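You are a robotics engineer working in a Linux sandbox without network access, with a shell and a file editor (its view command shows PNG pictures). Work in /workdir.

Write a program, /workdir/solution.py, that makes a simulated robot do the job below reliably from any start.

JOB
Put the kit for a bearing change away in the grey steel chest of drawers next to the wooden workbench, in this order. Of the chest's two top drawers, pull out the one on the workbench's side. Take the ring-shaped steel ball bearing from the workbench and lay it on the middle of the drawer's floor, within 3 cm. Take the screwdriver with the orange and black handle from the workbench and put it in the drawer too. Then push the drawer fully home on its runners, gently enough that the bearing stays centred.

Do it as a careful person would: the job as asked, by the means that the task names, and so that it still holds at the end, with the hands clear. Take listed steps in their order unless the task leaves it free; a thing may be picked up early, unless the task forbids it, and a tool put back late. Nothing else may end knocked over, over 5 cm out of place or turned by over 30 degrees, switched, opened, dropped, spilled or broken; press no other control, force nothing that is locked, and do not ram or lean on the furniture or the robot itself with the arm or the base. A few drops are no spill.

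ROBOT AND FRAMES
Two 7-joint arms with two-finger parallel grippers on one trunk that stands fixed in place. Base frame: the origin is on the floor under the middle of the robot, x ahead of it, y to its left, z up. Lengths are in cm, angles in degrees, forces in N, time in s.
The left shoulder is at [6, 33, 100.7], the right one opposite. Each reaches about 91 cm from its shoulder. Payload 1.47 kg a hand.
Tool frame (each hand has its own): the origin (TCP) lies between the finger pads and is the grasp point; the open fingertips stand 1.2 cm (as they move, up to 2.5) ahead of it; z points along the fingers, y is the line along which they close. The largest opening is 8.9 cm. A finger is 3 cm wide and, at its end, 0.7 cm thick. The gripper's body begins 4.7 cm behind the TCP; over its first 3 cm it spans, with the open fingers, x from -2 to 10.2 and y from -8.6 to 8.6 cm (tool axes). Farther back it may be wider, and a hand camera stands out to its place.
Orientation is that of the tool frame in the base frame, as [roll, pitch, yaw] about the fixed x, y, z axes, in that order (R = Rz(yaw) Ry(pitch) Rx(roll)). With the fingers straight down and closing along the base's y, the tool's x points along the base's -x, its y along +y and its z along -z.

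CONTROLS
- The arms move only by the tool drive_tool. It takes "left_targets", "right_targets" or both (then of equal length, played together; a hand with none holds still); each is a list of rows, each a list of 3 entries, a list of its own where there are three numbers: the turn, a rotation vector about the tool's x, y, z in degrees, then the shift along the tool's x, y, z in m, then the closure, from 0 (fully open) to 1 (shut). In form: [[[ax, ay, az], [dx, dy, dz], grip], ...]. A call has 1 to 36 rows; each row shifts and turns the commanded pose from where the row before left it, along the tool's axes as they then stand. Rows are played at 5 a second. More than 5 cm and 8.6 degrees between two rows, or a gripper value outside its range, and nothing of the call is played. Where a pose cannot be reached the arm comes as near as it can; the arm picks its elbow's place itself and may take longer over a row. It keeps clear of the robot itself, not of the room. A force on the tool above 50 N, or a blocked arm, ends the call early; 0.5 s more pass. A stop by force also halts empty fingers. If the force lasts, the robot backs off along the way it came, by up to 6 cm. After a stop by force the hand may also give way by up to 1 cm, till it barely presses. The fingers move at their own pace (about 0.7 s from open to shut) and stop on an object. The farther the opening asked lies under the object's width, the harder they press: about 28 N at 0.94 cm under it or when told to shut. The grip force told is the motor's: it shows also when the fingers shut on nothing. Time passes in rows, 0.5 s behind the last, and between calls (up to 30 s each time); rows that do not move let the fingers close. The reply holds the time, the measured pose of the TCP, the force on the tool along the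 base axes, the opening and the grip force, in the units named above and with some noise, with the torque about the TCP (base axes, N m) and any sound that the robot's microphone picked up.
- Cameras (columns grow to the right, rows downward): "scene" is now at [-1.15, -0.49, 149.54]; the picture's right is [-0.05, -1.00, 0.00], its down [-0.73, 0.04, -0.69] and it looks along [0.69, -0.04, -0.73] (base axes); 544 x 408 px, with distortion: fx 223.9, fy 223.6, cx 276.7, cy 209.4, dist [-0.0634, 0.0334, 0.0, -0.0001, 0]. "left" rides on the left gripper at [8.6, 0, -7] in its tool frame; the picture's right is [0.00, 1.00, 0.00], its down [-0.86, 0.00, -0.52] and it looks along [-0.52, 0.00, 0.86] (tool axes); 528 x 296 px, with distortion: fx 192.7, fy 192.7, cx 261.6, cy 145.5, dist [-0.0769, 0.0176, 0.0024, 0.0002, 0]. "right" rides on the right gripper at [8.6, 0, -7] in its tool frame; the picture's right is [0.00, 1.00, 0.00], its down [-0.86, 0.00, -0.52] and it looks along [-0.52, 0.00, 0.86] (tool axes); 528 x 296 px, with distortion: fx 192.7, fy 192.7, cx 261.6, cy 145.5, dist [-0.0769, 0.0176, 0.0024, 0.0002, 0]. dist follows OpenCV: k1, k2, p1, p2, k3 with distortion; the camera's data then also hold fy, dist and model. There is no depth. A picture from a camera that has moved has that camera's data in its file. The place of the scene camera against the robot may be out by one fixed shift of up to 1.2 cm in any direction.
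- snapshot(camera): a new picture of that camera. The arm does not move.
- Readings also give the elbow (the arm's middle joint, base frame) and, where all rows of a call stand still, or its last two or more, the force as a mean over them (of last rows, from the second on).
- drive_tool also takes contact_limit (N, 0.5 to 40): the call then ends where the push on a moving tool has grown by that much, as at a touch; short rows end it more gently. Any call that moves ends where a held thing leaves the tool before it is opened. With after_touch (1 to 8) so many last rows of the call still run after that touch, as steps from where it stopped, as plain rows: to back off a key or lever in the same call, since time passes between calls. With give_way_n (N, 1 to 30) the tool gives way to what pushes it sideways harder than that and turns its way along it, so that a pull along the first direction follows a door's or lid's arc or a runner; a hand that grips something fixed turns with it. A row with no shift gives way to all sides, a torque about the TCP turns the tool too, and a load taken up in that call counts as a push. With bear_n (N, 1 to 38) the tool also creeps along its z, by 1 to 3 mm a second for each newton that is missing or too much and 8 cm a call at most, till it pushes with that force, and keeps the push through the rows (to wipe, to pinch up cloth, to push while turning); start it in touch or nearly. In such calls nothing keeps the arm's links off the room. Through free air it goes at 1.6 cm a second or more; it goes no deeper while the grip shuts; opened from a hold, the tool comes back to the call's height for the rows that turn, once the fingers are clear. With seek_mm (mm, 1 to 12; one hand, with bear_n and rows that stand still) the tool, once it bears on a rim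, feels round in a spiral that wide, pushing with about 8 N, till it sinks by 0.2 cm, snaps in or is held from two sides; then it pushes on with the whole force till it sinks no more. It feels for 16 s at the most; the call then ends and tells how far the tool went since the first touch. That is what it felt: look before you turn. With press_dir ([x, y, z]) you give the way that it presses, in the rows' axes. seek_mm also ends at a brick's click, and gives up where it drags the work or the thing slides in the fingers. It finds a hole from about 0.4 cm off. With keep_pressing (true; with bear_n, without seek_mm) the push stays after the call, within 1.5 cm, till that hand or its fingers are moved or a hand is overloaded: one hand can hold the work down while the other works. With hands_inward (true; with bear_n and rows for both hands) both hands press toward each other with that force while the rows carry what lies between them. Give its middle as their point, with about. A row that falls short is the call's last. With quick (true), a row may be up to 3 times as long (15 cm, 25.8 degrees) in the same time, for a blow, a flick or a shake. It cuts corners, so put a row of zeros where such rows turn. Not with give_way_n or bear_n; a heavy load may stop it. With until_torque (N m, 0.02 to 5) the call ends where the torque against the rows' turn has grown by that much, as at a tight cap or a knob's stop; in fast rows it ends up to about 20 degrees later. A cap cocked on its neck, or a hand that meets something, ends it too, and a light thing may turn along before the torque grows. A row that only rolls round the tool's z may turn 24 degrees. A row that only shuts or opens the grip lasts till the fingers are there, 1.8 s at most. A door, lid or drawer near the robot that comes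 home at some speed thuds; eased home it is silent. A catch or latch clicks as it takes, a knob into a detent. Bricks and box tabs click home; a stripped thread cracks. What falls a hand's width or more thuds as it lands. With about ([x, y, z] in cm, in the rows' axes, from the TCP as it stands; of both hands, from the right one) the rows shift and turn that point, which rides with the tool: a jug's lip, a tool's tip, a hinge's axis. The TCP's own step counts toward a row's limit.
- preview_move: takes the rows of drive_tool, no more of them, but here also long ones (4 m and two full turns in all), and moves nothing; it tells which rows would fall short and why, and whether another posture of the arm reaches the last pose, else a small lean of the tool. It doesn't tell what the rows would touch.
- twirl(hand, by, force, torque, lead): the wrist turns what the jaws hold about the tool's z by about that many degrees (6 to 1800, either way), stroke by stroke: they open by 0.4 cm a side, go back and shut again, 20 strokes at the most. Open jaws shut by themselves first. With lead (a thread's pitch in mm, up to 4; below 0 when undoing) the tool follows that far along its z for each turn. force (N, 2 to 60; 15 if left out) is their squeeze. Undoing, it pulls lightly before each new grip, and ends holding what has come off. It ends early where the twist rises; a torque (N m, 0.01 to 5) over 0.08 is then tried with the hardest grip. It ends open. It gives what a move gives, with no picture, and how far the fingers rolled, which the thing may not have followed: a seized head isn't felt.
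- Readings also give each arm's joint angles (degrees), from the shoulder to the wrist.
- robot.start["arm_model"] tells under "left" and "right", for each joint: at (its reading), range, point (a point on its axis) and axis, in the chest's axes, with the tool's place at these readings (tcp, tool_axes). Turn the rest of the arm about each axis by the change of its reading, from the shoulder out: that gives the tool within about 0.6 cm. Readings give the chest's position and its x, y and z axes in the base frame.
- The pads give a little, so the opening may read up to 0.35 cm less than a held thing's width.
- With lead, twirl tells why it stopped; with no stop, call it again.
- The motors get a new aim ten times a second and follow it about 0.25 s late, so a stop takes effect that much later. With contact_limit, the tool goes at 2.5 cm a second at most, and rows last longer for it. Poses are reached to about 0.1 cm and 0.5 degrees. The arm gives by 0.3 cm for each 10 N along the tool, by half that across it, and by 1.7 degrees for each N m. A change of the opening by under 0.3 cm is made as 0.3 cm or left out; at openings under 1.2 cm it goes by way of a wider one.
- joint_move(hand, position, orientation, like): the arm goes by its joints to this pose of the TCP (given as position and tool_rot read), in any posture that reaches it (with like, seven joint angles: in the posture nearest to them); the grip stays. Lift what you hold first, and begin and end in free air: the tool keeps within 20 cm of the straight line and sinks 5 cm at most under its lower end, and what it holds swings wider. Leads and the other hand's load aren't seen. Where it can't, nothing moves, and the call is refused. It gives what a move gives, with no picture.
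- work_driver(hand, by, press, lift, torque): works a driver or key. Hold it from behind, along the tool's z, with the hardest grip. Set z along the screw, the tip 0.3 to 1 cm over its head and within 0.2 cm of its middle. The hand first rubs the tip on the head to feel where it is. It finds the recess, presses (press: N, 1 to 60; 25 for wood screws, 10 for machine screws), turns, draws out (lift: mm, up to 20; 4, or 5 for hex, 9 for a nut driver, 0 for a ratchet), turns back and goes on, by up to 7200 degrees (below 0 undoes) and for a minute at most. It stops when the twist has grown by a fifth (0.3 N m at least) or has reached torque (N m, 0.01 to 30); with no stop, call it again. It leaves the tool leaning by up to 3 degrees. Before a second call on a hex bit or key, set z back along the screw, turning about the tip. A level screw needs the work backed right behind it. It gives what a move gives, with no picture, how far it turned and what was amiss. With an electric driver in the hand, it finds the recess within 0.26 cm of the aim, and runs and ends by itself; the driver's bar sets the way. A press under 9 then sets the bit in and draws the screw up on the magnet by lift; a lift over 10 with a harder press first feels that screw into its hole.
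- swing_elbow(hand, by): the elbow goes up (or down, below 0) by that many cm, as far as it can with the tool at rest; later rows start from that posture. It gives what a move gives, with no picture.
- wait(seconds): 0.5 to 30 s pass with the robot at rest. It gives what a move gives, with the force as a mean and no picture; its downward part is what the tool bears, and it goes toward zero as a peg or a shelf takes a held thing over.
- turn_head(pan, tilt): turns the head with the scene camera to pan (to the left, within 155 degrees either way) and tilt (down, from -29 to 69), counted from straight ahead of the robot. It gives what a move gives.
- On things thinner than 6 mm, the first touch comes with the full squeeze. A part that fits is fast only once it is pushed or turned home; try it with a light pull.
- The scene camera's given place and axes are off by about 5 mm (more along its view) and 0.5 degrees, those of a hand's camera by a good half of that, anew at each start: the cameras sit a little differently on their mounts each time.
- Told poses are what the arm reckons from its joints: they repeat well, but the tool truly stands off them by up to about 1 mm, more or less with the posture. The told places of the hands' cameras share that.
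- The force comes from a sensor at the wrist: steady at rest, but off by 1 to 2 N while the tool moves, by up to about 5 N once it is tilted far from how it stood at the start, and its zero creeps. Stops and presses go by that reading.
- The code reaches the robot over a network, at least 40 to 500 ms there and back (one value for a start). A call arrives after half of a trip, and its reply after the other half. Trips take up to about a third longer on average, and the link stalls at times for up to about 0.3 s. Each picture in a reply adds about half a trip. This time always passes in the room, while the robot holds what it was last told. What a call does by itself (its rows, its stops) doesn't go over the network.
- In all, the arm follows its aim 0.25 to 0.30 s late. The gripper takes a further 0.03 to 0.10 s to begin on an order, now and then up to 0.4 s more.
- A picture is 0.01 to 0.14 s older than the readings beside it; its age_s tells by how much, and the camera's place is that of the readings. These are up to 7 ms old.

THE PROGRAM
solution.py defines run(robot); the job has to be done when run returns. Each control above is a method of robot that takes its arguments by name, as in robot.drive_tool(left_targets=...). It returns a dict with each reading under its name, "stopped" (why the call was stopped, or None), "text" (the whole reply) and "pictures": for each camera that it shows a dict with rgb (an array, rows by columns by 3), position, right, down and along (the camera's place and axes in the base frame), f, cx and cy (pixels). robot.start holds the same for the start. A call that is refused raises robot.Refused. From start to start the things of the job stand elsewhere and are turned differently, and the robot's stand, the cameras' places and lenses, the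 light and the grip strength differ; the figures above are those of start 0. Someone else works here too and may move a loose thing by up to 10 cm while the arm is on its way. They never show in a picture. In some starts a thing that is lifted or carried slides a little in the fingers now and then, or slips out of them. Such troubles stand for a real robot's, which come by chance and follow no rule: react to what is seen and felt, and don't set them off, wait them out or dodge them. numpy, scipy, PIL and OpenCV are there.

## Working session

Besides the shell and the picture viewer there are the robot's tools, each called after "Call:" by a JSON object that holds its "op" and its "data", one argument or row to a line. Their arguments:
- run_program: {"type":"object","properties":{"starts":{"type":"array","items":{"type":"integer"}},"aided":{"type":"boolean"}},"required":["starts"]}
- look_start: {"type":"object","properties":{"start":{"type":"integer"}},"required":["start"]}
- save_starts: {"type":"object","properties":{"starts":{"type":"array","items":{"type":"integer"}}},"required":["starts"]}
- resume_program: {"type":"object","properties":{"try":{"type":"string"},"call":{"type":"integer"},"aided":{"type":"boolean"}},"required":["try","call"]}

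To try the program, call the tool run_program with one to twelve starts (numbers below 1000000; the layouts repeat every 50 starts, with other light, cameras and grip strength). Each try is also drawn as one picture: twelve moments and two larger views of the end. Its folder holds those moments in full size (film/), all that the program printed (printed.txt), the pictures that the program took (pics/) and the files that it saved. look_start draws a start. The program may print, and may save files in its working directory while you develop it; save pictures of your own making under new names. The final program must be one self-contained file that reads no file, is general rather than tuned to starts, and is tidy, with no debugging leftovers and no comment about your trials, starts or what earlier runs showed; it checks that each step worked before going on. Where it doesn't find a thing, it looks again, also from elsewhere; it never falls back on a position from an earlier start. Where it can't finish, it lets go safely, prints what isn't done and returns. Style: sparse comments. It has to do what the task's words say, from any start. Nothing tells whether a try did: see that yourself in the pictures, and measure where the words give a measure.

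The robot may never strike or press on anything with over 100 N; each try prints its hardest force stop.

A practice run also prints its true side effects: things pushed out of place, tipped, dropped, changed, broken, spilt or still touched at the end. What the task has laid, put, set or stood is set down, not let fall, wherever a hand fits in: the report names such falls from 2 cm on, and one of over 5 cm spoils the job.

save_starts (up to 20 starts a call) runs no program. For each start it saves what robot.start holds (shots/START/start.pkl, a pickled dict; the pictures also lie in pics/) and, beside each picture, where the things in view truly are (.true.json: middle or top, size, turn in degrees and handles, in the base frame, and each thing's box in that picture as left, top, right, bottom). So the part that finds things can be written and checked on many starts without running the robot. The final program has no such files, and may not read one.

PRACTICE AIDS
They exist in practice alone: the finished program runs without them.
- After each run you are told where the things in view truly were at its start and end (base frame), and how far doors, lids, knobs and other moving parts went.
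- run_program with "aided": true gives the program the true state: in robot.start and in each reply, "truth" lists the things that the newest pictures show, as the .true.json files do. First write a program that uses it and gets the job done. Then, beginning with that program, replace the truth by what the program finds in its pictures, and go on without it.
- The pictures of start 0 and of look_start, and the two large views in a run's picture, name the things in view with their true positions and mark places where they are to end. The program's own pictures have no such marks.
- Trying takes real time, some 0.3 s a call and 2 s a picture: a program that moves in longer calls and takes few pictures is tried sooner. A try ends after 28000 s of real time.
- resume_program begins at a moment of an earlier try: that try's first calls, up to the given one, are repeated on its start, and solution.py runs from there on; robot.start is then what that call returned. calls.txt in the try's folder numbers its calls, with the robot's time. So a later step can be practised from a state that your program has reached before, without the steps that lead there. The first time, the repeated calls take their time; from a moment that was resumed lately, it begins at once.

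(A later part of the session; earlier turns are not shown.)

```bash
cd /workdir && cat src/d_site.py
```

```text
# ---------------------------------------------------------------- the room

def box_distance(points, boxes):
    """Distance from points to each box (low corner, high corner); below 0 inside."""
    beyond = np.maximum(boxes[:, 0] - points[..., None, :], points[..., None, :] - boxes[:, 1])
    return np.linalg.norm(np.maximum(beyond, 0), axis=-1) + np.minimum(beyond.max(-1), 0)


STAND = np.array([[(-14, -46, 0), (PLATE_FRONT + 0.8, 46, PLATE_TOP + 0.8)], [(-13, -4.5, 0), (-4.5, 4.5, 150)],
                  [(-12, -7, 142), (4, 7, 160)]], float)


class Site:
    """The chest and the workbench. Local axes: depth into the chest, across toward the bench, and height."""

    def __init__(self, front, side):
        self.side = side
        self.pulled = 0.0
        self.bench_front = self.bench_edge = None
        self.set_pose(front)

    def set_pose(self, front):
        self.yaw = front[2]
        self.inward, self.benchward = heading(self.yaw), self.side * heading(self.yaw + 90)
        self.origin = np.array([front[0], front[1], 0]) + COLUMN_PITCH / 2 * self.benchward

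    def pose(self):
        return np.array([*(self.origin - COLUMN_PITCH / 2 * self.benchward)[:2], self.yaw])

    @classmethod
    def beside_bench(cls, picture, front):
        """The site for this pose of the chest, if a wooden top adjoins it on one side."""
        depth, across = np.meshgrid(np.arange(-45, 45, 0.5), np.arange(0, 70, 0.5), indexing="ij")
        for side in (-1, 1):
            site = cls(front, side)
            wood = picture.wood(site.at(depth, across, BENCH_TOP))
            wood = ndimage.binary_opening(wood, iterations=2)
            if wood[:, 80:].mean() < 0.3:
                continue
            site.bench_front = depth[np.argmax(wood[:, 80:].mean(1) > 0.4), 0]
            site.bench_edge = across[0, np.argmax(wood[depth[:, 0] > site.bench_front].mean(0) > 0.4)]
            if FRONT_HALF_WIDTH - 2 < site.bench_edge < 45:
                return site
        return None

    def at(self, depth, across, height):
        return self.origin + np.stack(np.broadcast_arrays(depth, across, height), -1) @ self.axes()

    def axes(self):
        return np.array([self.inward, self.benchward, UP])

    def local(self, points):
        return (points - self.origin) @ self.axes().T

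    def floor_middle(self):
        return self.at(FLOOR_MIDDLE - self.pulled, 0, FLOOR_HEIGHT)

    def room_to_pull(self):
        """How far the drawer can come out before its runners end or its front nears the robot's stand."""
        corner = self.at(0, np.array([-1, 1]) * FRONT_HALF_WIDTH, 0)[:, 0].min()
        bar = self.at(-BAR_STANDOFF, 0, 0)[0]
        return min(TRAVEL - 2.5, (min(corner - 0.8, bar - 3.4) - PLATE_FRONT) / self.inward[0])

    def on_surface(self, points, height, margin=0.0):
        """Which points lie over the bench, the chest's top, the drawer's floor or the robot's stand."""
        depth, across, _ = np.moveaxis(self.local(points), -1, 0)
        if height == BENCH_TOP:
            return (depth > self.bench_front + margin) & (depth < CHEST_DEPTH - 2) & (across > self.bench_edge + margin)
        if height == CHEST_TOP:
            return (depth > CHEST_EDGE + margin) & (depth < 30) & (np.abs(across - 7) < 13 - margin)
        if height == FLOOR_HEIGHT:
            return ((np.abs(depth + self.pulled - FLOOR_MIDDLE) < FLOOR_LENGTH / 2 - margin)
                    & (np.abs(across) < FLOOR_HALF_WIDTH - margin))
        return (points[..., 0] < PLATE_FRONT - margin) & (points[..., 0] > 0) & (np.abs(points[..., 1]) < 24)

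    def boxes(self):
        half, far, front = COLUMN_PITCH / 2, -1.5 * COLUMN_PITCH, -self.pulled
        return np.array([
            [(self.bench_front, self.bench_edge, 0), (CHEST_DEPTH, 200, BENCH_TOP)],
            [(CHEST_EDGE, far, WALL_TOP), (CHEST_DEPTH, half, CHEST_TOP)],
            [(10, far, CHEST_TOP), (CHEST_DEPTH, 0, CHEST_TOP + 9)],  # what stands on the chest
            [(-BAR_STANDOFF, far, 0), (CHEST_DEPTH, -half, FRONT_TOP)],
            [(front, -half, 0), (CHEST_DEPTH, half, FLOOR_HEIGHT)],
            [(front, -FRONT_HALF_WIDTH, FRONT_BOTTOM), (front + FRONT_THICKNESS, FRONT_HALF_WIDTH, FRONT_TOP)],
            [(front, FLOOR_HALF_WIDTH, 0), (CHEST_DEPTH, FRONT_HALF_WIDTH, WALL_TOP)],
            [(front, -FRONT_HALF_WIDTH, 0), (CHEST_DEPTH, -FLOOR_HALF_WIDTH, WALL_TOP)],
            [(CHEST_DEPTH, -200, 0), (200, 200, 300)]], float)  # the wall

    def distance(self, points):
        return np.minimum(box_distance(self.local(points), self.boxes()).min(-1), box_distance(points, STAND).min(-1))


class Clutter:
    """Other things that lie on a surface, as points under them."""

    def __init__(self, points, top):
        self.tree = cKDTree(np.vstack([np.reshape(points, (-1, 3))[:, :2], [1e3, 1e3]]))
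        self.top = top

    def distance(self, points):
        flat = self.tree.query(points[..., :2], distance_upper_bound=15)[0]
        return np.hypot(np.minimum(flat, 15), np.maximum(points[..., 2] - self.top, 0))


def bench_clutter(picture, site, own=None):
    """What isn't wood on the bench, apart from the points `own`."""
    depth, across = np.meshgrid(np.arange(site.bench_front + 2.5, CHEST_DEPTH - 4, 0.4),
                                np.arange(site.bench_edge + 2.5, site.bench_edge + 75, 0.4), indexing="ij")
    points = site.at(depth, across, BENCH_TOP + 0.7)
    warmth, redness = picture.sample(picture.warmth, points), picture.sample(picture.redness, points)
    wood = picture.wood(points)
    if not wood.any():
        return Clutter([], BENCH_TOP)
    foreign = (warmth < 0.5 * np.median(warmth[wood])) | (np.abs(redness - np.median(redness[wood])) > 0.15)
    points = points[ndimage.binary_opening(foreign, np.ones((2, 2)))]
    if own is not None:
        points = points[Clutter(own, 1e3).distance(points) > 3.4]
    return Clutter(points, BENCH_TOP + TOOLS_HEIGHT)


# ---------------------------------------------------------------- the kit and how it is held

Style = namedtuple("Style", "lean flip")  # what stays the same between taking a thing and putting it down


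class Kit:
    """A thing to put away; `body` holds points along it from its grip point, each with a radius."""

    def __init__(self, name, find, width, grip_height, grip_shift, body, leans, rolls, flips):
        self.name, self.find, self.width = name, find, width
        self.grip_height, self.grip_shift, self.body = grip_height, grip_shift, np.array(body, float)
        self.styles = [Style(lean, flip) for lean in leans for flip in flips]
        self.rolls = rolls
        self.is_round = len(body) == 1
        self.opening = width + 2.6

    def outline(self, place, yaw):
        return place + (self.grip_shift + self.body[:, :1]) * heading(yaw)

    def grasp(self, place, yaw, style, roll):
        """The tool's pose on the thing, with the lowest corner of the fingers just clear of the surface."""
        r = downward(yaw + style.flip, style.lean, roll)
        point = place + self.grip_shift * heading(yaw) + self.grip_height * UP - 0.02 * style.lean * r[:, 0]
        corner = 1.5 * abs(r[2, 0]) + (self.width / 2 + 0.7) * abs(r[2, 1])
        reach = (point[2] - place[2] - 0.15 - corner) / -r[2, 2]
        return point + (reach - tip_length(self.width)) * r[:, 2], r

    def held_spheres(self, style):
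        p, r = self.grasp(np.zeros(3), 0.0, style, 0.0)
        return np.column_stack([(self.outline(self.grip_height * UP, 0.0) - p) @ r, self.body[:, 1]])

    def is_held(self, opening):
        return self.width - 0.9 < opening < self.width + 0.5


BEARING = Kit("ball bearing", find_bearing, BEARING_DIAMETER, 0.8, 0.0, [(0, 2.1)],
              leans=(0, 10, -10, 17, -17, 24, -24, 30, -30), rolls=(0,), flips=(0,))
SCREWDRIVER = Kit("screwdriver", find_screwdriver, 3.2, HANDLE_DIAMETER / 2, 0.5,
                  [(-3.6, 1.7), (0, 1.7), (3.8, 1.5), (7.5, 0.5), (11, 0.5), (14.8, 0.5)],
                  leans=(0, 13, -13, 26, -26, -38), rolls=(0, 9, -9, 18, -18), flips=(0, 180))
```

```bash
cd /workdir && cat src/e_plan.py
```

```text
# ---------------------------------------------------------------- planning

Plan = namedtuple("Plan", "score hand planner route first last tag")  # first, last: the postures at the route's ends
ENTRY_HEIGHT = 103.0
CARRY_HEIGHT = 99.5


def stack(routes):
    return (np.array([[pose[0] for pose in route] for route in routes]),
            np.array([[pose[1] for pose in route] for route in routes]))


class Planner:
    """Rates routes of one hand, which are lists of poses joined by straight moves."""

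    def __init__(self, hand, arms, site, opening, low=None, clutter=None):
        self.hand, self.arm, self.site, self.clutter = hand, arms[hand], site, clutter
        body = hand_spheres(opening)
        self.extra = body if low is None else np.vstack([body, low])
        self.first_low = len(LINK_SPHERES) + len(body)
        self.other = arms[other(hand)].spheres(PARKED, hand_spheres(MAX_OPENING))

    def clearance(self, q):
        """Room left to the furniture and the robot, and to loose things."""
        centres, radii = self.arm.spheres(q, self.extra)
        links = len(LINK_SPHERES)
        loose = np.full(len(q), 9.0)
        if self.clutter is not None:
            loose = (self.clutter.distance(centres[:, links:]) - radii[links:]).min(-1)
        # Fingers and held things may touch the surface under them.
        centres[:, self.first_low:, 2] += radii[self.first_low:] + 2.5
        gaps = [self.site.distance(centres[:, BASE_SPHERES:]) - radii[BASE_SPHERES:]]
        outer, outer_radii = centres[:, FOREARM_SPHERE:], radii[FOREARM_SPHERE:]
        for near, near_radii in (self.other, (centres[:, :FOREARM_SPHERE - 6], radii[:FOREARM_SPHERE - 6])):
            squares = (np.sum(outer ** 2, -1)[..., None] + np.sum(near ** 2, -1)[..., None, :]
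                       - 2 * outer @ transposed(near))
            gaps.append((np.sqrt(np.maximum(squares, 0)) - near_radii).min(-1) - outer_radii + LINK_MARGIN)
        return np.min([gap.min(-1) for gap in gaps], 0), loose

    def rate(self, q):
        """How comfortable postures are: 0 at best, minus infinity if they are unsafe."""
        room, loose = self.clearance(q)
        slack = self.arm.slack(q)
        rating = (-0.5 * np.maximum(3 - room, 0) ** 2 - 4 * np.maximum(1.2 - loose, 0)
                  - 0.008 * np.maximum(22 - slack, 0) ** 2)
        return np.where((room > 0.3) & (slack > 3), rating, -np.inf)

    def trace(self, q, p, r):
        """Follows routes from the postures q; gives the postures at their ends and the worst rating on the way."""
        q, worst = np.array(q, float), np.zeros(len(q))
        for k in range(1, p.shape[1]):
            swing = Rotation.from_matrix(transposed(r[:, k - 1]) @ r[:, k]).as_rotvec()
            shift = p[:, k] - p[:, k - 1]
            steps = 1 + int(max(np.linalg.norm(shift, axis=-1).max() / 4, np.linalg.norm(swing, axis=-1).max() / 0.2))
            for t in np.arange(1, steps + 1) / steps:
                live = np.isfinite(worst)
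                if not live.any():
                    return q, worst
                aim = r[live, k - 1] @ Rotation.from_rotvec(t * swing[live]).as_matrix()
                q[live], miss = self.arm.follow(q[live], p[live, k - 1] + t * shift[live], aim)
                worst[live] = np.minimum(worst[live], np.where(miss < 0.3, self.rate(q[live]), -np.inf))
        return q, worst

    def from_here(self, q, routes, costs):
        """Plans for routes that begin at the posture q, the best first."""
        last, worst = self.trace(np.tile(q, (len(routes), 1)), *stack(routes))
        scores = worst - costs
        return [Plan(scores[k], self.hand, self, routes[k], q, last[k], k)
                for k in np.argsort(-scores) if scores[k] > -np.inf]

    def allows(self, q, route):
        return bool(self.from_here(q, [route], np.zeros(1)))

    def from_anywhere(self, routes, costs, near, key=-1, tries=150):
        """Plans with a free first posture, the best first; the posture is chosen at the pose `key` of the routes."""
        p, r = stack(routes)
        key %= p.shape[1]
        q, index = self.arm.postures(p[:, key], r[:, key], step=8)
        if not len(q):
            return []
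        elbow = self.arm.forward(q)[2][:, 3, 2]
        prices = np.asarray(costs)[index] + 0.04 * np.maximum(115 - elbow, 0) + 0.004 * np.abs(q - near).max(-1)
        ratings = self.rate(q)
        chosen = np.argsort(prices - ratings)[:tries]
        chosen = chosen[np.isfinite(ratings[chosen])]
        if not len(chosen):
            return []
        q, index = q[chosen], index[chosen]
        first, before = self.trace(q, p[index, key::-1], r[index, key::-1])
        last, after = self.trace(q, p[index, key:], r[index, key:])
        scores = np.minimum(ratings[chosen], np.minimum(before, after)) - prices[chosen]
        return [Plan(scores[k], self.hand, self, routes[index[k]], first[k], last[k], index[k])
                for k in np.argsort(-scores) if scores[k] > -np.inf]

    def sweep(self, postures):
        """The least room on a move by the joints through these postures."""
        t = np.linspace(0, 1, 25)[:, None]
        return self.clearance(np.vstack([a + t * (b - a) for a, b in zip(postures, postures[1:])]))[0].min()


def approach(pose, shoulder, height, follow_lean=1.0):
    """The way down to a working pose: from a high entry by a place to look from and one to check from."""
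    p, r = pose
    back = -r[:, 2] / -r[2, 2]
    back[:2] *= follow_lean
    check, look = p + 3.5 * back, p + 10 * back
    entry = look + max(height - look[2], 0) * (back * [0.7, 0.7, 1])
    away = (entry - shoulder) * [1, 1, 0]
    stretch = unit(away) * np.clip(np.linalg.norm(away) - 62, 0, 4)
    if p[2] > FRONT_TOP:
        look = look - stretch
    return [(entry - stretch, r), (look, r), (check, r), (p, r)]


def carry_route(start, descent, site, long_way):
    """From the pose `start` at carrying height round the front of the chest, then down `descent`."""
    (p0, r0), (p1, r1) = start, descent[0]
    yaw = wrap(azimuth(r1[:, 0]) - azimuth(r0[:, 0]))
    yaw -= 360 * np.sign(yaw) * long_way
    tilt = Rotation.from_matrix((turn("z", yaw) @ r0).T @ r1).as_rotvec()
    route = [start]
    for t in (0.25, 0.5, 0.75):
        p = p0 + t * (p1 - p0)
        p[2] = max(p[2], CARRY_HEIGHT)
        depth, across, _ = site.local(p)
        if across < site.bench_edge:
            p = p - max(depth - max(site.local(p1)[0], -4), 0) * site.inward
        route.append((p, turn("z", t * yaw) @ r0 @ Rotation.from_rotvec(t * tilt).as_matrix()))
    return route + descent


Target = namedtuple("Target", "place yaw cost")


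def drawer_targets(kit, site, taken):
    """Places on the drawer's floor: the middle for the bearing, any that leaves it alone for the screwdriver."""
    if kit is BEARING:
        return [Target(site.floor_middle(), site.yaw + yaw, 0.0) for yaw in range(0, 360, 15)]
    targets = []
    for depth in np.arange(9, 25, 4.0) - site.pulled:
        for across in (-10.5, -7.8, -4, 0, 4, 7.8, 10.5):
            for yaw in range(0, 360, 30):
                place = site.at(depth, across, FLOOR_HEIGHT)
                outline = kit.outline(place, site.yaw + yaw)
                apart = taken.distance(outline).min()
                if site.on_surface(outline, FLOOR_HEIGHT, 3.0).all() and apart > 7.0:
                    rolling = abs(np.sin(np.radians(yaw)))
                    targets.append(Target(place, site.yaw + yaw, 1.5 * rolling + 0.15 * max(11 - apart, 0)))
    return targets


def bench_targets(kit, site, clutter):
    """Free places near the bench's corner, where both hands can get at a thing."""
    targets = []
    for depth in (9, 15, 21):
        for across in (8, 14, 20):
            for yaw in range(0, 360, 45):
                place = site.at(site.bench_front + depth, site.bench_edge + across, BENCH_TOP)
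                outline = kit.outline(place, site.yaw + yaw)
                if site.on_surface(outline, BENCH_TOP, 5.0).all() and clutter.distance(outline).min() > 5:
                    targets.append(Target(place, site.yaw + yaw, 0.1 * across + 0.05 * depth))
    return targets


def handle_pose(site, pulled, tilt, lean, flip):
    """The grip on the handle's bar: slanting down toward the front, one finger behind the bar."""
    t, s = np.radians([tilt, lean])
    z = np.cos(s) * (np.sin(t) * site.inward - np.cos(t) * UP) - np.sin(s) * site.benchward
    y = flip * (np.cos(t) * site.inward + np.sin(t) * UP)
    bar = site.at(-pulled - BAR_STANDOFF, 0.05 * lean, BAR_HEIGHT)
    return bar - 0.8 * z, np.column_stack([np.cross(y, z), y, z])


def handle_approach(site, pose):
    p, r = pose
    pulled = -site.local(p)[0] - BAR_STANDOFF
    near = p - 4.5 * r[:, 2]
    above = near + 13 * UP + min(max(pulled - 22, -2), 0) * site.inward
    entry = above + (ENTRY_HEIGHT - above[2]) * UP + np.clip(pulled - 15, -3, 8) * site.inward
    return [(entry, r), (above, r), (near, r), (p, r)]
```

```bash
cd /workdir && cat src/f_job.py
```

```text
# ---------------------------------------------------------------- driving the robot

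class Body:
    """The robot's latest readings and the moves that the job is made of."""

    def __init__(self, robot):
        self.robot = robot
        self.readings = dict(robot.start)
        self.arms = {hand: Arm(robot.start, hand) for hand in HANDS}
        self.aim = {hand: self.pose(hand) for hand in HANDS}
        self.closure = {hand: 1 - min(self.opening(hand) / MAX_OPENING, 1) for hand in HANDS}

    def call(self, control, **arguments):
        reply = getattr(self.robot, control)(**arguments)
        self.readings.update(reply)
        debug_call(self, control, arguments, reply)  # DBG
        return reply

    def pose(self, hand):
        r = Rotation.from_euler("xyz", self.readings[hand + "_tool_rot"], degrees=True).as_matrix()
        return np.array(self.readings[hand + "_position"], float), r

    def joints(self, hand):
        return np.array(self.readings[hand + "_joint angles"], float)

    def opening(self, hand):
        return self.readings[hand + "_grip_width"]

    def force(self, hand):
        return np.array(self.readings[hand + "_wrist_force"], float)

    def look(self, camera):
        data = self.call("snapshot", camera=camera)["pictures"][camera]
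        return Picture(data, self.opening(camera) if camera in HANDS else None)

    def rows(self, hand, poses, length, angle):
        """Rows for straight moves through the poses, each with the pose where it ends."""
        (p, r), rows = self.aim[hand], []
        for goal, goal_r in poses:
            swing = Rotation.from_matrix(r.T @ goal_r).as_rotvec(degrees=True)
            steps = 1 + int(max(np.linalg.norm(goal - p) / length, np.linalg.norm(swing) / angle))
            shift, step = (goal - p) / steps, Rotation.from_rotvec(swing / steps, degrees=True).as_matrix()
            for _ in range(steps):
                row = [(swing / steps).tolist(), (r.T @ shift / 100).tolist(), self.closure[hand]]
                p, r = p + shift, r @ step
                rows.append((row, (p, r)))
        return rows

    def can_follow(self, hand, poses):
        rows = [row for row, _ in self.rows(hand, poses, 400, 360)]
        return "fall short" not in self.robot.preview_move(**{hand + "_targets": rows})["text"]

    def move(self, hand, poses, speed=20.0, touch=None, rest=0, loaded=False):
        """Straight moves through poses at this speed (cm/s); False if a touch or anything else ended them.

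        A loaded hand lags behind its aim, which is then no sign of having fallen short.
        """
        rows = self.rows(hand, poses, speed / 5, 8.4)
        rows += [([[0.0] * 3, [0.0] * 3, self.closure[hand]], rows[-1][1] if rows else self.aim[hand])] * rest
        limit = {} if touch is None else {"contact_limit": touch}
        for k in range(0, len(rows), 36):
            part = rows[k:k + 36]
            reply = self.call("drive_tool", **{hand + "_targets": [row for row, _ in part]}, **limit)
            if reply["stopped"] or "out of reach" in reply["text"]:
                self.aim[hand] = self.pose(hand)
                return False
            self.aim[hand] = part[-1][1]
        miss = np.linalg.norm(self.pose(hand)[0] - self.aim[hand][0])
        if miss > 0.3 and not loaded:
            self.aim[hand] = self.pose(hand)
        return loaded or miss < 2.0

    def shift(self, hand, by, **how):
        p, r = self.aim[hand]
        return self.move(hand, [(p + by, r)], **how)

    def grip(self, hand, opening):
        self.closure[hand] = float(np.clip(1 - opening / MAX_OPENING, 0, 1))
        self.move(hand, [], rest=3)

    def take_posture(self, hand, goal):
        """Goes by the joints, in stages short enough for the arm to keep to the postures asked."""
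        for _ in range(12):
            here = self.joints(hand)
            if np.abs(goal - here).max() < 2:
                return True
            stages = np.ceil(np.abs(goal - here).max() / 42)
            q = here + (goal - here) / stages
            p, r = self.arms[hand].forward(q)[:2]
            try:
                reply = self.call("joint_move", hand=hand, position=p.tolist(), like=q.tolist(),
                                  orientation=Rotation.from_matrix(r).as_euler("xyz", degrees=True).tolist())
            except self.robot.Refused as reason:
                print('DBG! refused', np.round(self.joints(hand)), np.round(q), reason)
                return False
            self.aim[hand] = self.pose(hand) if reply["stopped"] else (p, r)
            if np.abs(self.joints(hand) - q).max() > 10: print('DBG! posture', here.round(), q.round(), self.joints(hand).round())
            if reply["stopped"] or stages == 1:
                return not reply["stopped"] and np.abs(self.joints(hand) - goal).max() < 40
        return False


# ---------------------------------------------------------------- the job

HANDLE_OPENING = 2.9
HEAD_VIEWS = ((0, 50), (-20, 48), (22, 58), (0, 68), (-40, 50), (45, 50), (0, 35))
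Transfer = namedtuple("Transfer", "score pick style placings")


class Job:
    def __init__(self, robot):
        self.body = Body(robot)
        self.site = None
        self.ready = {hand: self.body.joints(hand) for hand in HANDS}
        self.way_out = {hand: [] for hand in HANDS}
        self.sighted, self.stowed = {}, {}

    # -- getting about

    def planner(self, hand, opening, held=None, clutter=None):
        low = finger_spheres(opening) if held is None else np.vstack([finger_spheres(opening), held])
        return Planner(hand, self.body.arms, self.site, opening, low, clutter)

    def withdraw(self, hand):
        """Back along the way the hand came in, and up to where it may swing freely."""
        way, self.way_out[hand] = self.way_out[hand], []
        if way:
            self.body.move(hand, way)
        rise = ENTRY_HEIGHT - self.body.pose(hand)[0][2]
        if rise > 1.5:
            self.body.shift(hand, rise * UP, touch=15 if rise > 5 else None)

    def swing_to(self, hand, q):
        self.withdraw(hand)
        here = self.body.joints(hand)
        ways = [[q], [(here + q) / 2 + [0, -15, 0, -10, 0, 10, 0], q], [self.ready[hand], q]]
        if self.site is not None:
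            planner = self.planner(hand, MAX_OPENING)
            ways.sort(key=lambda way: -min(planner.sweep([here] + way), 3))
            print('DBG sweep', [float(round(planner.sweep([here] + way), 1)) for way in ways])
        for way in ways:
            if all(self.body.take_posture(hand, posture) for posture in way):
                return
        raise Trouble(f"the {hand} arm cannot get into position")

    def park(self, *hands):
        for hand in hands or HANDS:
            if np.linalg.norm(self.body.pose(hand)[0] - self.body.arms[hand].forward(PARKED)[0]) > 2:
                self.swing_to(hand, PARKED)

    def enter(self, plan):
        """Goes to the beginning of a plan; False if the route doesn't work from the posture reached."""
        self.park(other(plan.hand))
        self.swing_to(plan.hand, plan.first)
        return plan.planner.allows(self.body.joints(plan.hand), plan.route)

    def go_down(self, hand, pose, **how):
        """Moves on along a route and remembers the way back."""
        self.way_out[hand].insert(0, self.body.aim[hand])
        return self.body.move(hand, [pose], **how)

    # -- looking

    def head_pictures(self, views=HEAD_VIEWS):
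        self.park()
        for pan, tilt in views:
            self.body.call("turn_head", pan=pan, tilt=tilt)
            self.body.call("wait", seconds=0.5)
            yield self.body.look("scene")

    def hand_pictures(self, places, facings, leans=(0,)):
        """A picture from each of the places at which a hand can hold its camera."""
        attitudes = [(facing, lean) for facing in facings for lean in leans]
        costs = [0.02 * (abs(wrap(facing - facings[0])) + abs(lean)) for facing, lean in attitudes]
        for place in places:
            routes = [[(place, downward(*attitude))] for attitude in attitudes]
            plans = [plan for hand in HANDS
                     for plan in self.planner(hand, MAX_OPENING).from_anywhere(routes, costs, self.body.joints(hand))]
            if plans:
                plan = max(plans, key=lambda plan: plan.score)
                self.enter(plan)
                self.body.grip(plan.hand, MAX_OPENING)
                yield self.body.look(plan.hand)

    def survey(self):
        for picture in self.head_pictures():
            self.site = next(filter(None, (Site.beside_bench(picture, front) for front in find_chest(picture))), None)
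            if self.site is not None:
                break
        else:
            raise Trouble("the chest of drawers next to the workbench was not found")
        for kit in (BEARING, SCREWDRIVER):
            self.sighted[kit] = self.spot(kit, picture, [BENCH_TOP]), picture
        print('DBG! survey', self.site.origin, self.site.yaw, self.site.bench_front, self.site.bench_edge, {k.name: v[0] for k, v in self.sighted.items()})
        self.survey_front()

    def survey_front(self):
        site = self.site
        places = [site.at(depth, across, ENTRY_HEIGHT) for depth, across in ((-15, -10), (-17, 0), (-12, -18), (-20, -10))]
        for picture in self.hand_pictures(places, site.yaw + np.array([180, 160, 200, 140, 220])):
            front = refine_chest(picture, site.pose())
            if front is not None:
                site.set_pose(front)
                print('DBG! front', site.origin, site.yaw)
                return
        raise Trouble("the drawer's front was not made out from close by")

    def spot(self, kit, picture, heights, near=None, radius=16.0):
        """The best sighting of the thing on these surfaces, or None."""
        found = []
        for height in heights:
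            if near is None:
                grid = level_grid((0, -100), (110, 100), height, 0.3)
            else:
                grid = level_grid(near - radius, near + radius, height, 0.2)
            inside = self.site.on_surface(grid, height, -1.5) & np.isfinite(picture.sample(picture.light, grid))
            inside &= np.min([np.linalg.norm(grid - arm.shoulder, axis=-1) for arm in self.body.arms.values()], 0) < 95
            found.append(kit.find(picture, grid, inside) if inside.any() else None)
        return max(filter(None, found), key=lambda sighting: sighting.score, default=None)

    def search(self, kit):
        """Looks everywhere with the head, then with the hands; gives the sighting and its picture."""
        site = self.site
        places = [site.at(10 - site.pulled, 0, ENTRY_HEIGHT)]
        places += [site.at(site.bench_front + depth, site.bench_edge + across, ENTRY_HEIGHT + 9)
                   for across in (12, 40) for depth in (12, 35)]
        for pictures in (self.head_pictures(), self.hand_pictures(places, site.yaw + np.arange(180, 540, 30), (0, 15, -15))):
            for picture in pictures:
                sighting = self.spot(kit, picture, [BENCH_TOP, FLOOR_HEIGHT, CHEST_TOP, PLATE_TOP])
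                print('DBG! search', kit.name, sighting)
                if sighting:
                    return sighting, picture
        raise Trouble(f"the {kit.name} was not found")

    def check_travel(self):
        """Trusts the hand's reckoning of the drawer's travel unless the head sees otherwise."""
        site = self.site
        for picture in self.head_pictures(((20, 55), (0, 50), (35, 62))):
            seen = label_travel(picture, site)
            print('DBG! travel', round(site.pulled, 2), 'seen', seen)
            if seen is not None:
                if abs(seen - site.pulled) > 4.5:
                    site.pulled = seen if seen > 2.5 else 0.0
                return

    # -- the drawer

    def plan_slide(self, goal, barred):
        """A hand and a grip on the handle with which the drawer can be slid to `goal`."""
        site, shut = self.site, copy(self.site)
        shut.pulled = 0.0  # the drawer travels with the hand, so it is no obstacle
        styles = [(tilt, lean, flip) for tilt in (33, 40) for lean in range(-30, 31, 10) for flip in (1, -1)]
        costs = [0.012 * abs(lean) + 0.03 * (40 - tilt) for tilt, lean, _ in styles]
        routes = [handle_approach(site, handle_pose(site, site.pulled, *style))
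                  + handle_approach(site, handle_pose(site, goal, *style))[::-1] for style in styles]
        plans = [plan._replace(tag=styles[plan.tag]) for hand in HANDS
                 for plan in Planner(hand, self.body.arms, shut, HANDLE_OPENING)
                 .from_anywhere(routes, costs, self.body.joints(hand), key=3 if goal > site.pulled else 4, tries=300)]
        return max((plan for plan in plans if (plan.hand, plan.tag) not in barred),
                   key=lambda plan: plan.score, default=None)

    def enter_for_slide(self, goal):
        """Brings a hand above the handle, in a posture from which the robot itself finds the whole slide in reach."""
        barred = []
        while len(barred) < 5 and (plan := self.plan_slide(goal, barred)):
            if self.enter(plan):
                self.body.grip(plan.hand, HANDLE_OPENING)
                if self.body.can_follow(plan.hand, plan.route[1:5]):
                    return plan
            print('DBG! barred', plan.hand, plan.tag, plan.score)
            barred.append((plan.hand, plan.tag))
        return None

    def take_handle(self, plan):
        """Grips the bar; where the fingers find it corrects the drawer's place."""
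        body, site, hand = self.body, self.site, plan.hand
        above, near, (p, r) = plan.route[1:4]
        if not (self.go_down(hand, above) and self.go_down(hand, near)):
            return False
        self.go_down(hand, (p, r), touch=5)
        short = (p - body.pose(hand)[0]) @ r[:, 2]
        if short > 0.9:
            print('DBG! handle short', short)
            return False
        body.grip(hand, 0)
        if not self.holds_bar(hand):
            return False
        error = (body.pose(hand)[0] - p) @ r[:, 1] / (site.inward @ r[:, 1])
        if site.pulled == 0:
            site.origin = site.origin + error * site.inward
        else:
            site.pulled -= error
        print('DBG! bar', plan.hand, plan.tag, round(plan.score, 1), 'short', round(short, 2), 'error', round(error, 2), site.origin, round(site.pulled, 2))
        return True

    def holds_bar(self, hand):
        return abs(self.body.opening(hand) - BAR_DIAMETER) < 0.45

    def let_go_of_handle(self, hand):
        self.body.move(hand, [self.body.pose(hand)], speed=5.0, loaded=True)
        self.body.grip(hand, HANDLE_OPENING)
        self.way_out[hand] = handle_approach(self.site, self.body.pose(hand))[-2::-1]
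        self.withdraw(hand)
        self.check_travel()

    def slide(self, hand, by, speed):
        """Moves the held drawer outward by so much, checking the hold on the way. False if it ended early."""
        body, site = self.body, self.site
        parts = int(np.ceil(abs(by) / 8))
        for _ in range(parts):
            start = body.pose(hand)[0]
            free = body.shift(hand, -by / parts * site.inward, speed=speed, loaded=True)
            if not self.holds_bar(hand):
                return False
            site.pulled += (start - body.pose(hand)[0]) @ site.inward
            print('DBG slide', round(by, 2), round(site.pulled, 2), np.round(site.axes() @ body.force(hand), 1), body.opening(hand))
            if not free:
                return False
        return True

    def open_drawer(self):
        site = self.site
        goal = site.room_to_pull()
        for _ in range(4):
            while (plan := self.enter_for_slide(goal)) is None:
                goal -= 1.0
                if goal < FLOOR_MIDDLE - 3:
                    raise Trouble("no arm can pull the drawer out")
            if self.take_handle(plan):
                goal = min(goal + 0.3, site.room_to_pull())
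                way = goal - site.pulled
                past_catch = min(way, 5.0)
                if self.slide(plan.hand, past_catch, 2.0):
                    self.slide(plan.hand, way - past_catch, 7.0)
            self.let_go_of_handle(plan.hand)
            if site.pulled > min(goal - 1.0, 26.0):
                return
            if site.pulled < 1.2:
                site.pulled = 0.0
                self.survey_front()
        raise Trouble("the drawer did not come out")

    def close_drawer(self):
        body, site = self.body, self.site
        for _ in range(4):
            plan = self.enter_for_slide(0.0)
            if plan is None:
                raise Trouble("no arm can push the drawer home")
            hand, home = plan.hand, False
            if self.take_handle(plan):
                idle = body.force(hand)
                free = self.slide(hand, min(3.0 - site.pulled, 0), 5.0)
                for _ in range(40):
                    push = (idle - body.force(hand)) @ site.inward
                    print('DBG push', round(push, 1), round(site.pulled, 2))
                    home = free and site.pulled < 0.2 and push > 25
                    if home or not free or push > 40:
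                        break
                    free = self.slide(hand, -0.25, 1.0)
            self.let_go_of_handle(hand)
            if home and site.pulled < 0.5:
                return
        raise Trouble("the drawer did not go fully home")

    # -- the kit

    def clutter_round(self, kit, sighting, picture):
        if sighting.place[2] == BENCH_TOP:
            return bench_clutter(picture, self.site, kit.outline(sighting.place, sighting.yaw))
        return self.drawer_clutter(kit)

    def drawer_clutter(self, kit):
        others = [thing.outline(s.place, s.yaw) for thing, s in self.stowed.items() if thing is not kit]
        return Clutter(np.vstack(others) if others else [], FLOOR_HEIGHT + TOOLS_HEIGHT)

    def pick_routes(self, kit, hand, style, sighting):
        yaws = np.arange(0, 360, 15.0) if kit.is_round else [sighting.yaw]
        shoulder = self.body.arms[hand].shoulder
        choices = [(yaw, roll) for yaw in yaws for roll in kit.rolls]
        routes = [approach(kit.grasp(sighting.place, yaw, style, roll), shoulder, ENTRY_HEIGHT) for yaw, roll in choices]
        return routes, np.array([0.0015 * style.lean ** 2 + 0.008 * roll ** 2 for _, roll in choices])

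    def place_routes(self, kit, hand, style, targets):
        shoulder = self.body.arms[hand].shoulder
        choices = [(target, roll, follow) for target in targets for roll in kit.rolls for follow in (1.0, 0.6)]
        routes = [approach(kit.grasp(target.place, target.yaw, style, roll), shoulder, CARRY_HEIGHT, follow)
                  for target, roll, follow in choices]
        return routes, np.array([target.cost + 0.005 * roll ** 2 for target, roll, _ in choices])

    def plan_carry(self, q, placings):
        """Straight moves from the posture q, at the thing, that end with one of the placings."""
        planner = placings[0][0].planner
        start = planner.arm.forward(q)[:2]
        lifted = start[0] - start[1][:, 2] / -start[1][2, 2] * np.clip(CARRY_HEIGHT - start[0][2], 0, 10)
        risen = lifted + max(CARRY_HEIGHT - lifted[2], 0) * UP
        choices = [(plan.route, cost, long_way) for plan, cost in placings for long_way in (0, 1)]
        routes = [[start, (lifted, start[1])] + carry_route((risen, start[1]), route, self.site, long_way)
                  for route, _, long_way in choices]
        costs = [cost + 0.15 * sum(Rotation.from_matrix(a[1].T @ b[1]).magnitude() for a, b in zip(route, route[1:]))
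                 for route, (_, cost, _) in zip(routes, choices)]
        return next(iter(planner.from_here(q, routes, np.array(costs))), None)

    def plan_transfer(self, kit, sighting, clutter, targets, target_clutter, barred):
        """The best way to take the thing and put it on one of the targets, or None."""
        options = []
        for hand in HANDS:
            picker = self.planner(hand, kit.opening, clutter=clutter)
            for style in kit.styles:
                if targets and (hand, style) not in barred:
                    picks = picker.from_anywhere(*self.pick_routes(kit, hand, style, sighting), self.body.joints(hand))
                    options += [(picks, style)] if picks else []
        best = Transfer(-np.inf, None, None, None)
        for picks, style in sorted(options, key=lambda option: -option[0][0].score):
            hand = picks[0].hand
            if picks[0].score < best.score + 0.5:
                break
            routes, costs = self.place_routes(kit, hand, style, targets)
            carrier = self.planner(hand, kit.opening, kit.held_spheres(style), target_clutter)
            places = carrier.from_anywhere(routes, costs, picks[0].last, tries=300)
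            placings = [(plan, costs[plan.tag]) for plan in {plan.tag: plan for plan in places}.values()][:16]
            tried = []
            for pick in picks if places else []:
                if len(tried) == 4 or pick.score + places[0].score + 0.5 < best.score:
                    break
                if all(np.abs(pick.last - q).max() > 35 for q in tried):
                    tried.append(pick.last)
                    carry = self.plan_carry(pick.last, placings)
                    if carry and pick.score + carry.score > best.score:
                        best = Transfer(pick.score + carry.score, pick, style, placings)
        return best if best.pick else None

    def close_in(self, kit, sighting, transfer):
        """Brings the open hand over the thing, looking twice on the way.

        Gives the pose to grip it in, or None if it isn't where it was thought to be; and the latest sighting.
        """
        body, hand, route = self.body, transfer.pick.hand, transfer.pick.route
        rotation = route[-1][1]
        roll = np.degrees(np.arcsin(-rotation[2, 1]))
        body.grip(hand, kit.opening)
        for stage, tolerance in ((1, 4.5), (2, 2.0)):
            if not self.go_down(hand, route[stage], speed=12, rest=2):
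                return None, (None, None)
            picture = body.look(hand)
            seen = self.spot(kit, picture, [sighting.place[2]], sighting.place)
            print('DBG! look', kit.name, stage, seen)
            if seen is None:
                return None, (None, None)
            if kit.is_round:
                sighting, seen = (s._replace(yaw=azimuth(rotation[:, 0])) for s in (sighting, seen))
            elif stage == 2 and abs(wrap(seen.yaw - sighting.yaw)) > 160:
                seen = seen._replace(yaw=seen.yaw + 180)  # too little of the shaft shows from so near
            route = approach(kit.grasp(seen.place, seen.yaw, transfer.style, roll), body.arms[hand].shoulder, ENTRY_HEIGHT)
            if (np.linalg.norm(seen.place - sighting.place) > tolerance or abs(wrap(seen.yaw - sighting.yaw)) > 25
                    or not transfer.pick.planner.allows(body.joints(hand), [body.aim[hand]] + route[2:])):
                return None, (seen, picture)
            sighting = seen
        body.move(hand, [route[2]], speed=8)
        return route[3], (sighting, picture)

    def grasp(self, kit, hand, pose):
        body = self.body
        if self.go_down(hand, pose, touch=5) or body.pose(hand)[0][2] < pose[0][2] + 0.4:
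            body.grip(hand, 0)
            print('DBG! grip', body.opening(hand), body.force(hand))
            if kit.is_held(body.opening(hand)):
                return True
            body.grip(hand, kit.opening)
        print('DBG! no grasp', body.pose(hand)[0] - pose[0])
        return False

    def carry(self, kit, hand, route):
        """Lifts the held thing and takes it to just over the route's end; False if it is lost or the way blocked."""
        body = self.body
        for poses, speed, way_out in ((route[1:2], 8, route[1:2]), (route[2:-3], 12, []), (route[-3:-1], 10, route[-3:-5:-1])):
            self.way_out[hand] = list(way_out)
            if not (body.move(hand, poses, speed=speed) and kit.is_held(body.opening(hand))):
                print('DBG! carry ended', body.readings['stopped'], body.pose(hand)[0], body.opening(hand))
                return False
        return True

    def put_down(self, kit, hand, descent):
        """Lowers the held thing until it rests at the end of the route, and lets go; False if it doesn't get there."""
        body = self.body
        p, r = descent[-1]
        self.way_out[hand] = descent[-2::-1]
        body.move(hand, [(p + 1.2 * UP, r)], touch=8)
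        for limit in (4, 12):
            if not kit.is_held(body.opening(hand)):
                return False
            body.move(hand, [(p - 1.0 * UP, r)], speed=1.5, touch=limit)
            if body.pose(hand)[0][2] < p[2] + 0.8:
                break
        print('DBG! set', body.pose(hand)[0] - p, body.opening(hand), body.force(hand))
        if body.pose(hand)[0][2] > p[2] + 1.8 or not kit.is_held(body.opening(hand)):
            return False
        body.grip(hand, kit.opening)
        return True

    def put_back(self, kit, pick):
        """Returns a thing that is still in the hand to where it was taken from."""
        if kit.is_held(self.body.opening(pick.hand)):
            print('DBG! put back')
            self.swing_to(pick.hand, pick.first)
            self.body.move(pick.hand, pick.route[1:-1], speed=10)
            if not self.put_down(kit, pick.hand, pick.route) and kit.is_held(self.body.opening(pick.hand)):
                raise Trouble(f"the {kit.name} cannot be put down")

    def look_back(self, kit, hand, place):
        """Draws the hand back from a thing just put down and looks where it lies."""
        way = self.way_out[hand]
        self.way_out[hand] = way[2:]
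        self.body.move(hand, way[:2], speed=8, rest=2)
        picture = self.body.look(hand)
        height = FLOOR_HEIGHT if place[2] < WALL_TOP else BENCH_TOP
        sighting = self.spot(kit, picture, [height], place)
        print('DBG! placed', sighting, self.site.floor_middle())
        return (sighting, picture) if sighting else self.search(kit)

    def stow(self, kit):
        site, barred = self.site, []
        sighting, picture = self.sighted[kit]
        for _ in range(10):
            if sighting is None:
                sighting, picture = self.search(kit)
            clutter, taken = self.clutter_round(kit, sighting, picture), self.drawer_clutter(kit)
            transfer = (self.plan_transfer(kit, sighting, clutter, drawer_targets(kit, site, taken), taken, barred)
                        or self.plan_transfer(kit, sighting, clutter, bench_targets(kit, site, clutter), clutter, barred))
            if transfer is None:
                raise Trouble(f"the {kit.name} lies out of reach")
            hand = transfer.pick.hand
            print('DBG! plan', kit.name, hand, transfer.style, round(transfer.pick.score, 1), round(transfer.score, 1))
            if not self.enter(transfer.pick):
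                print('DBG! barred')
                barred.append((hand, transfer.style))
                continue
            pose, (sighting, picture) = self.close_in(kit, sighting, transfer)
            if pose is None:
                continue
            sighting = None
            if not self.grasp(kit, hand, pose):
                continue
            carry = self.plan_carry(self.body.joints(hand), transfer.placings)
            print('DBG! carry', carry and round(carry.score, 1), carry and site.local(carry.route[-1][0]) + [site.pulled, 0, 0])
            if not (carry and self.carry(kit, hand, carry.route) and self.put_down(kit, hand, carry.route[-4:])):
                if kit.is_held(self.body.opening(hand)):
                    barred.append((hand, transfer.style))
                    self.put_back(kit, transfer.pick)
                continue
            sighting, picture = self.look_back(kit, hand, carry.route[-1][0])
            if self.is_stowed(kit, sighting):
                self.stowed[kit] = sighting
                return
        raise Trouble(f"the {kit.name} could not be put in its place")

    def is_stowed(self, kit, sighting):
        if sighting.place[2] != FLOOR_HEIGHT:
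            return False
        return kit is not BEARING or np.linalg.norm(sighting.place - self.site.floor_middle()) < 1.6

    def let_go(self):
        for hand in HANDS:
            self.withdraw(hand)


def run(robot):
    np.set_printoptions(precision=2, suppress=True, linewidth=200, legacy="1.25")  # DBG
    job = Job(robot)
    steps = [("find the drawer", job.survey), ("pull the drawer out", job.open_drawer),
             ("lay the bearing on the middle of its floor", lambda: job.stow(BEARING)),
             ("put the screwdriver in", lambda: job.stow(SCREWDRIVER)), ("push the drawer home", job.close_drawer)]
    for k, (_, step) in enumerate(steps):
        try:
            step()
        except (Trouble, robot.Refused) as reason:
            print(f"Stopped: {reason}. Not done: {'; '.join(name for name, _ in steps[k:])}.")
            job.let_go()
            return
    print("Done: the bearing and the screwdriver are in the drawer, and it is shut.")
```

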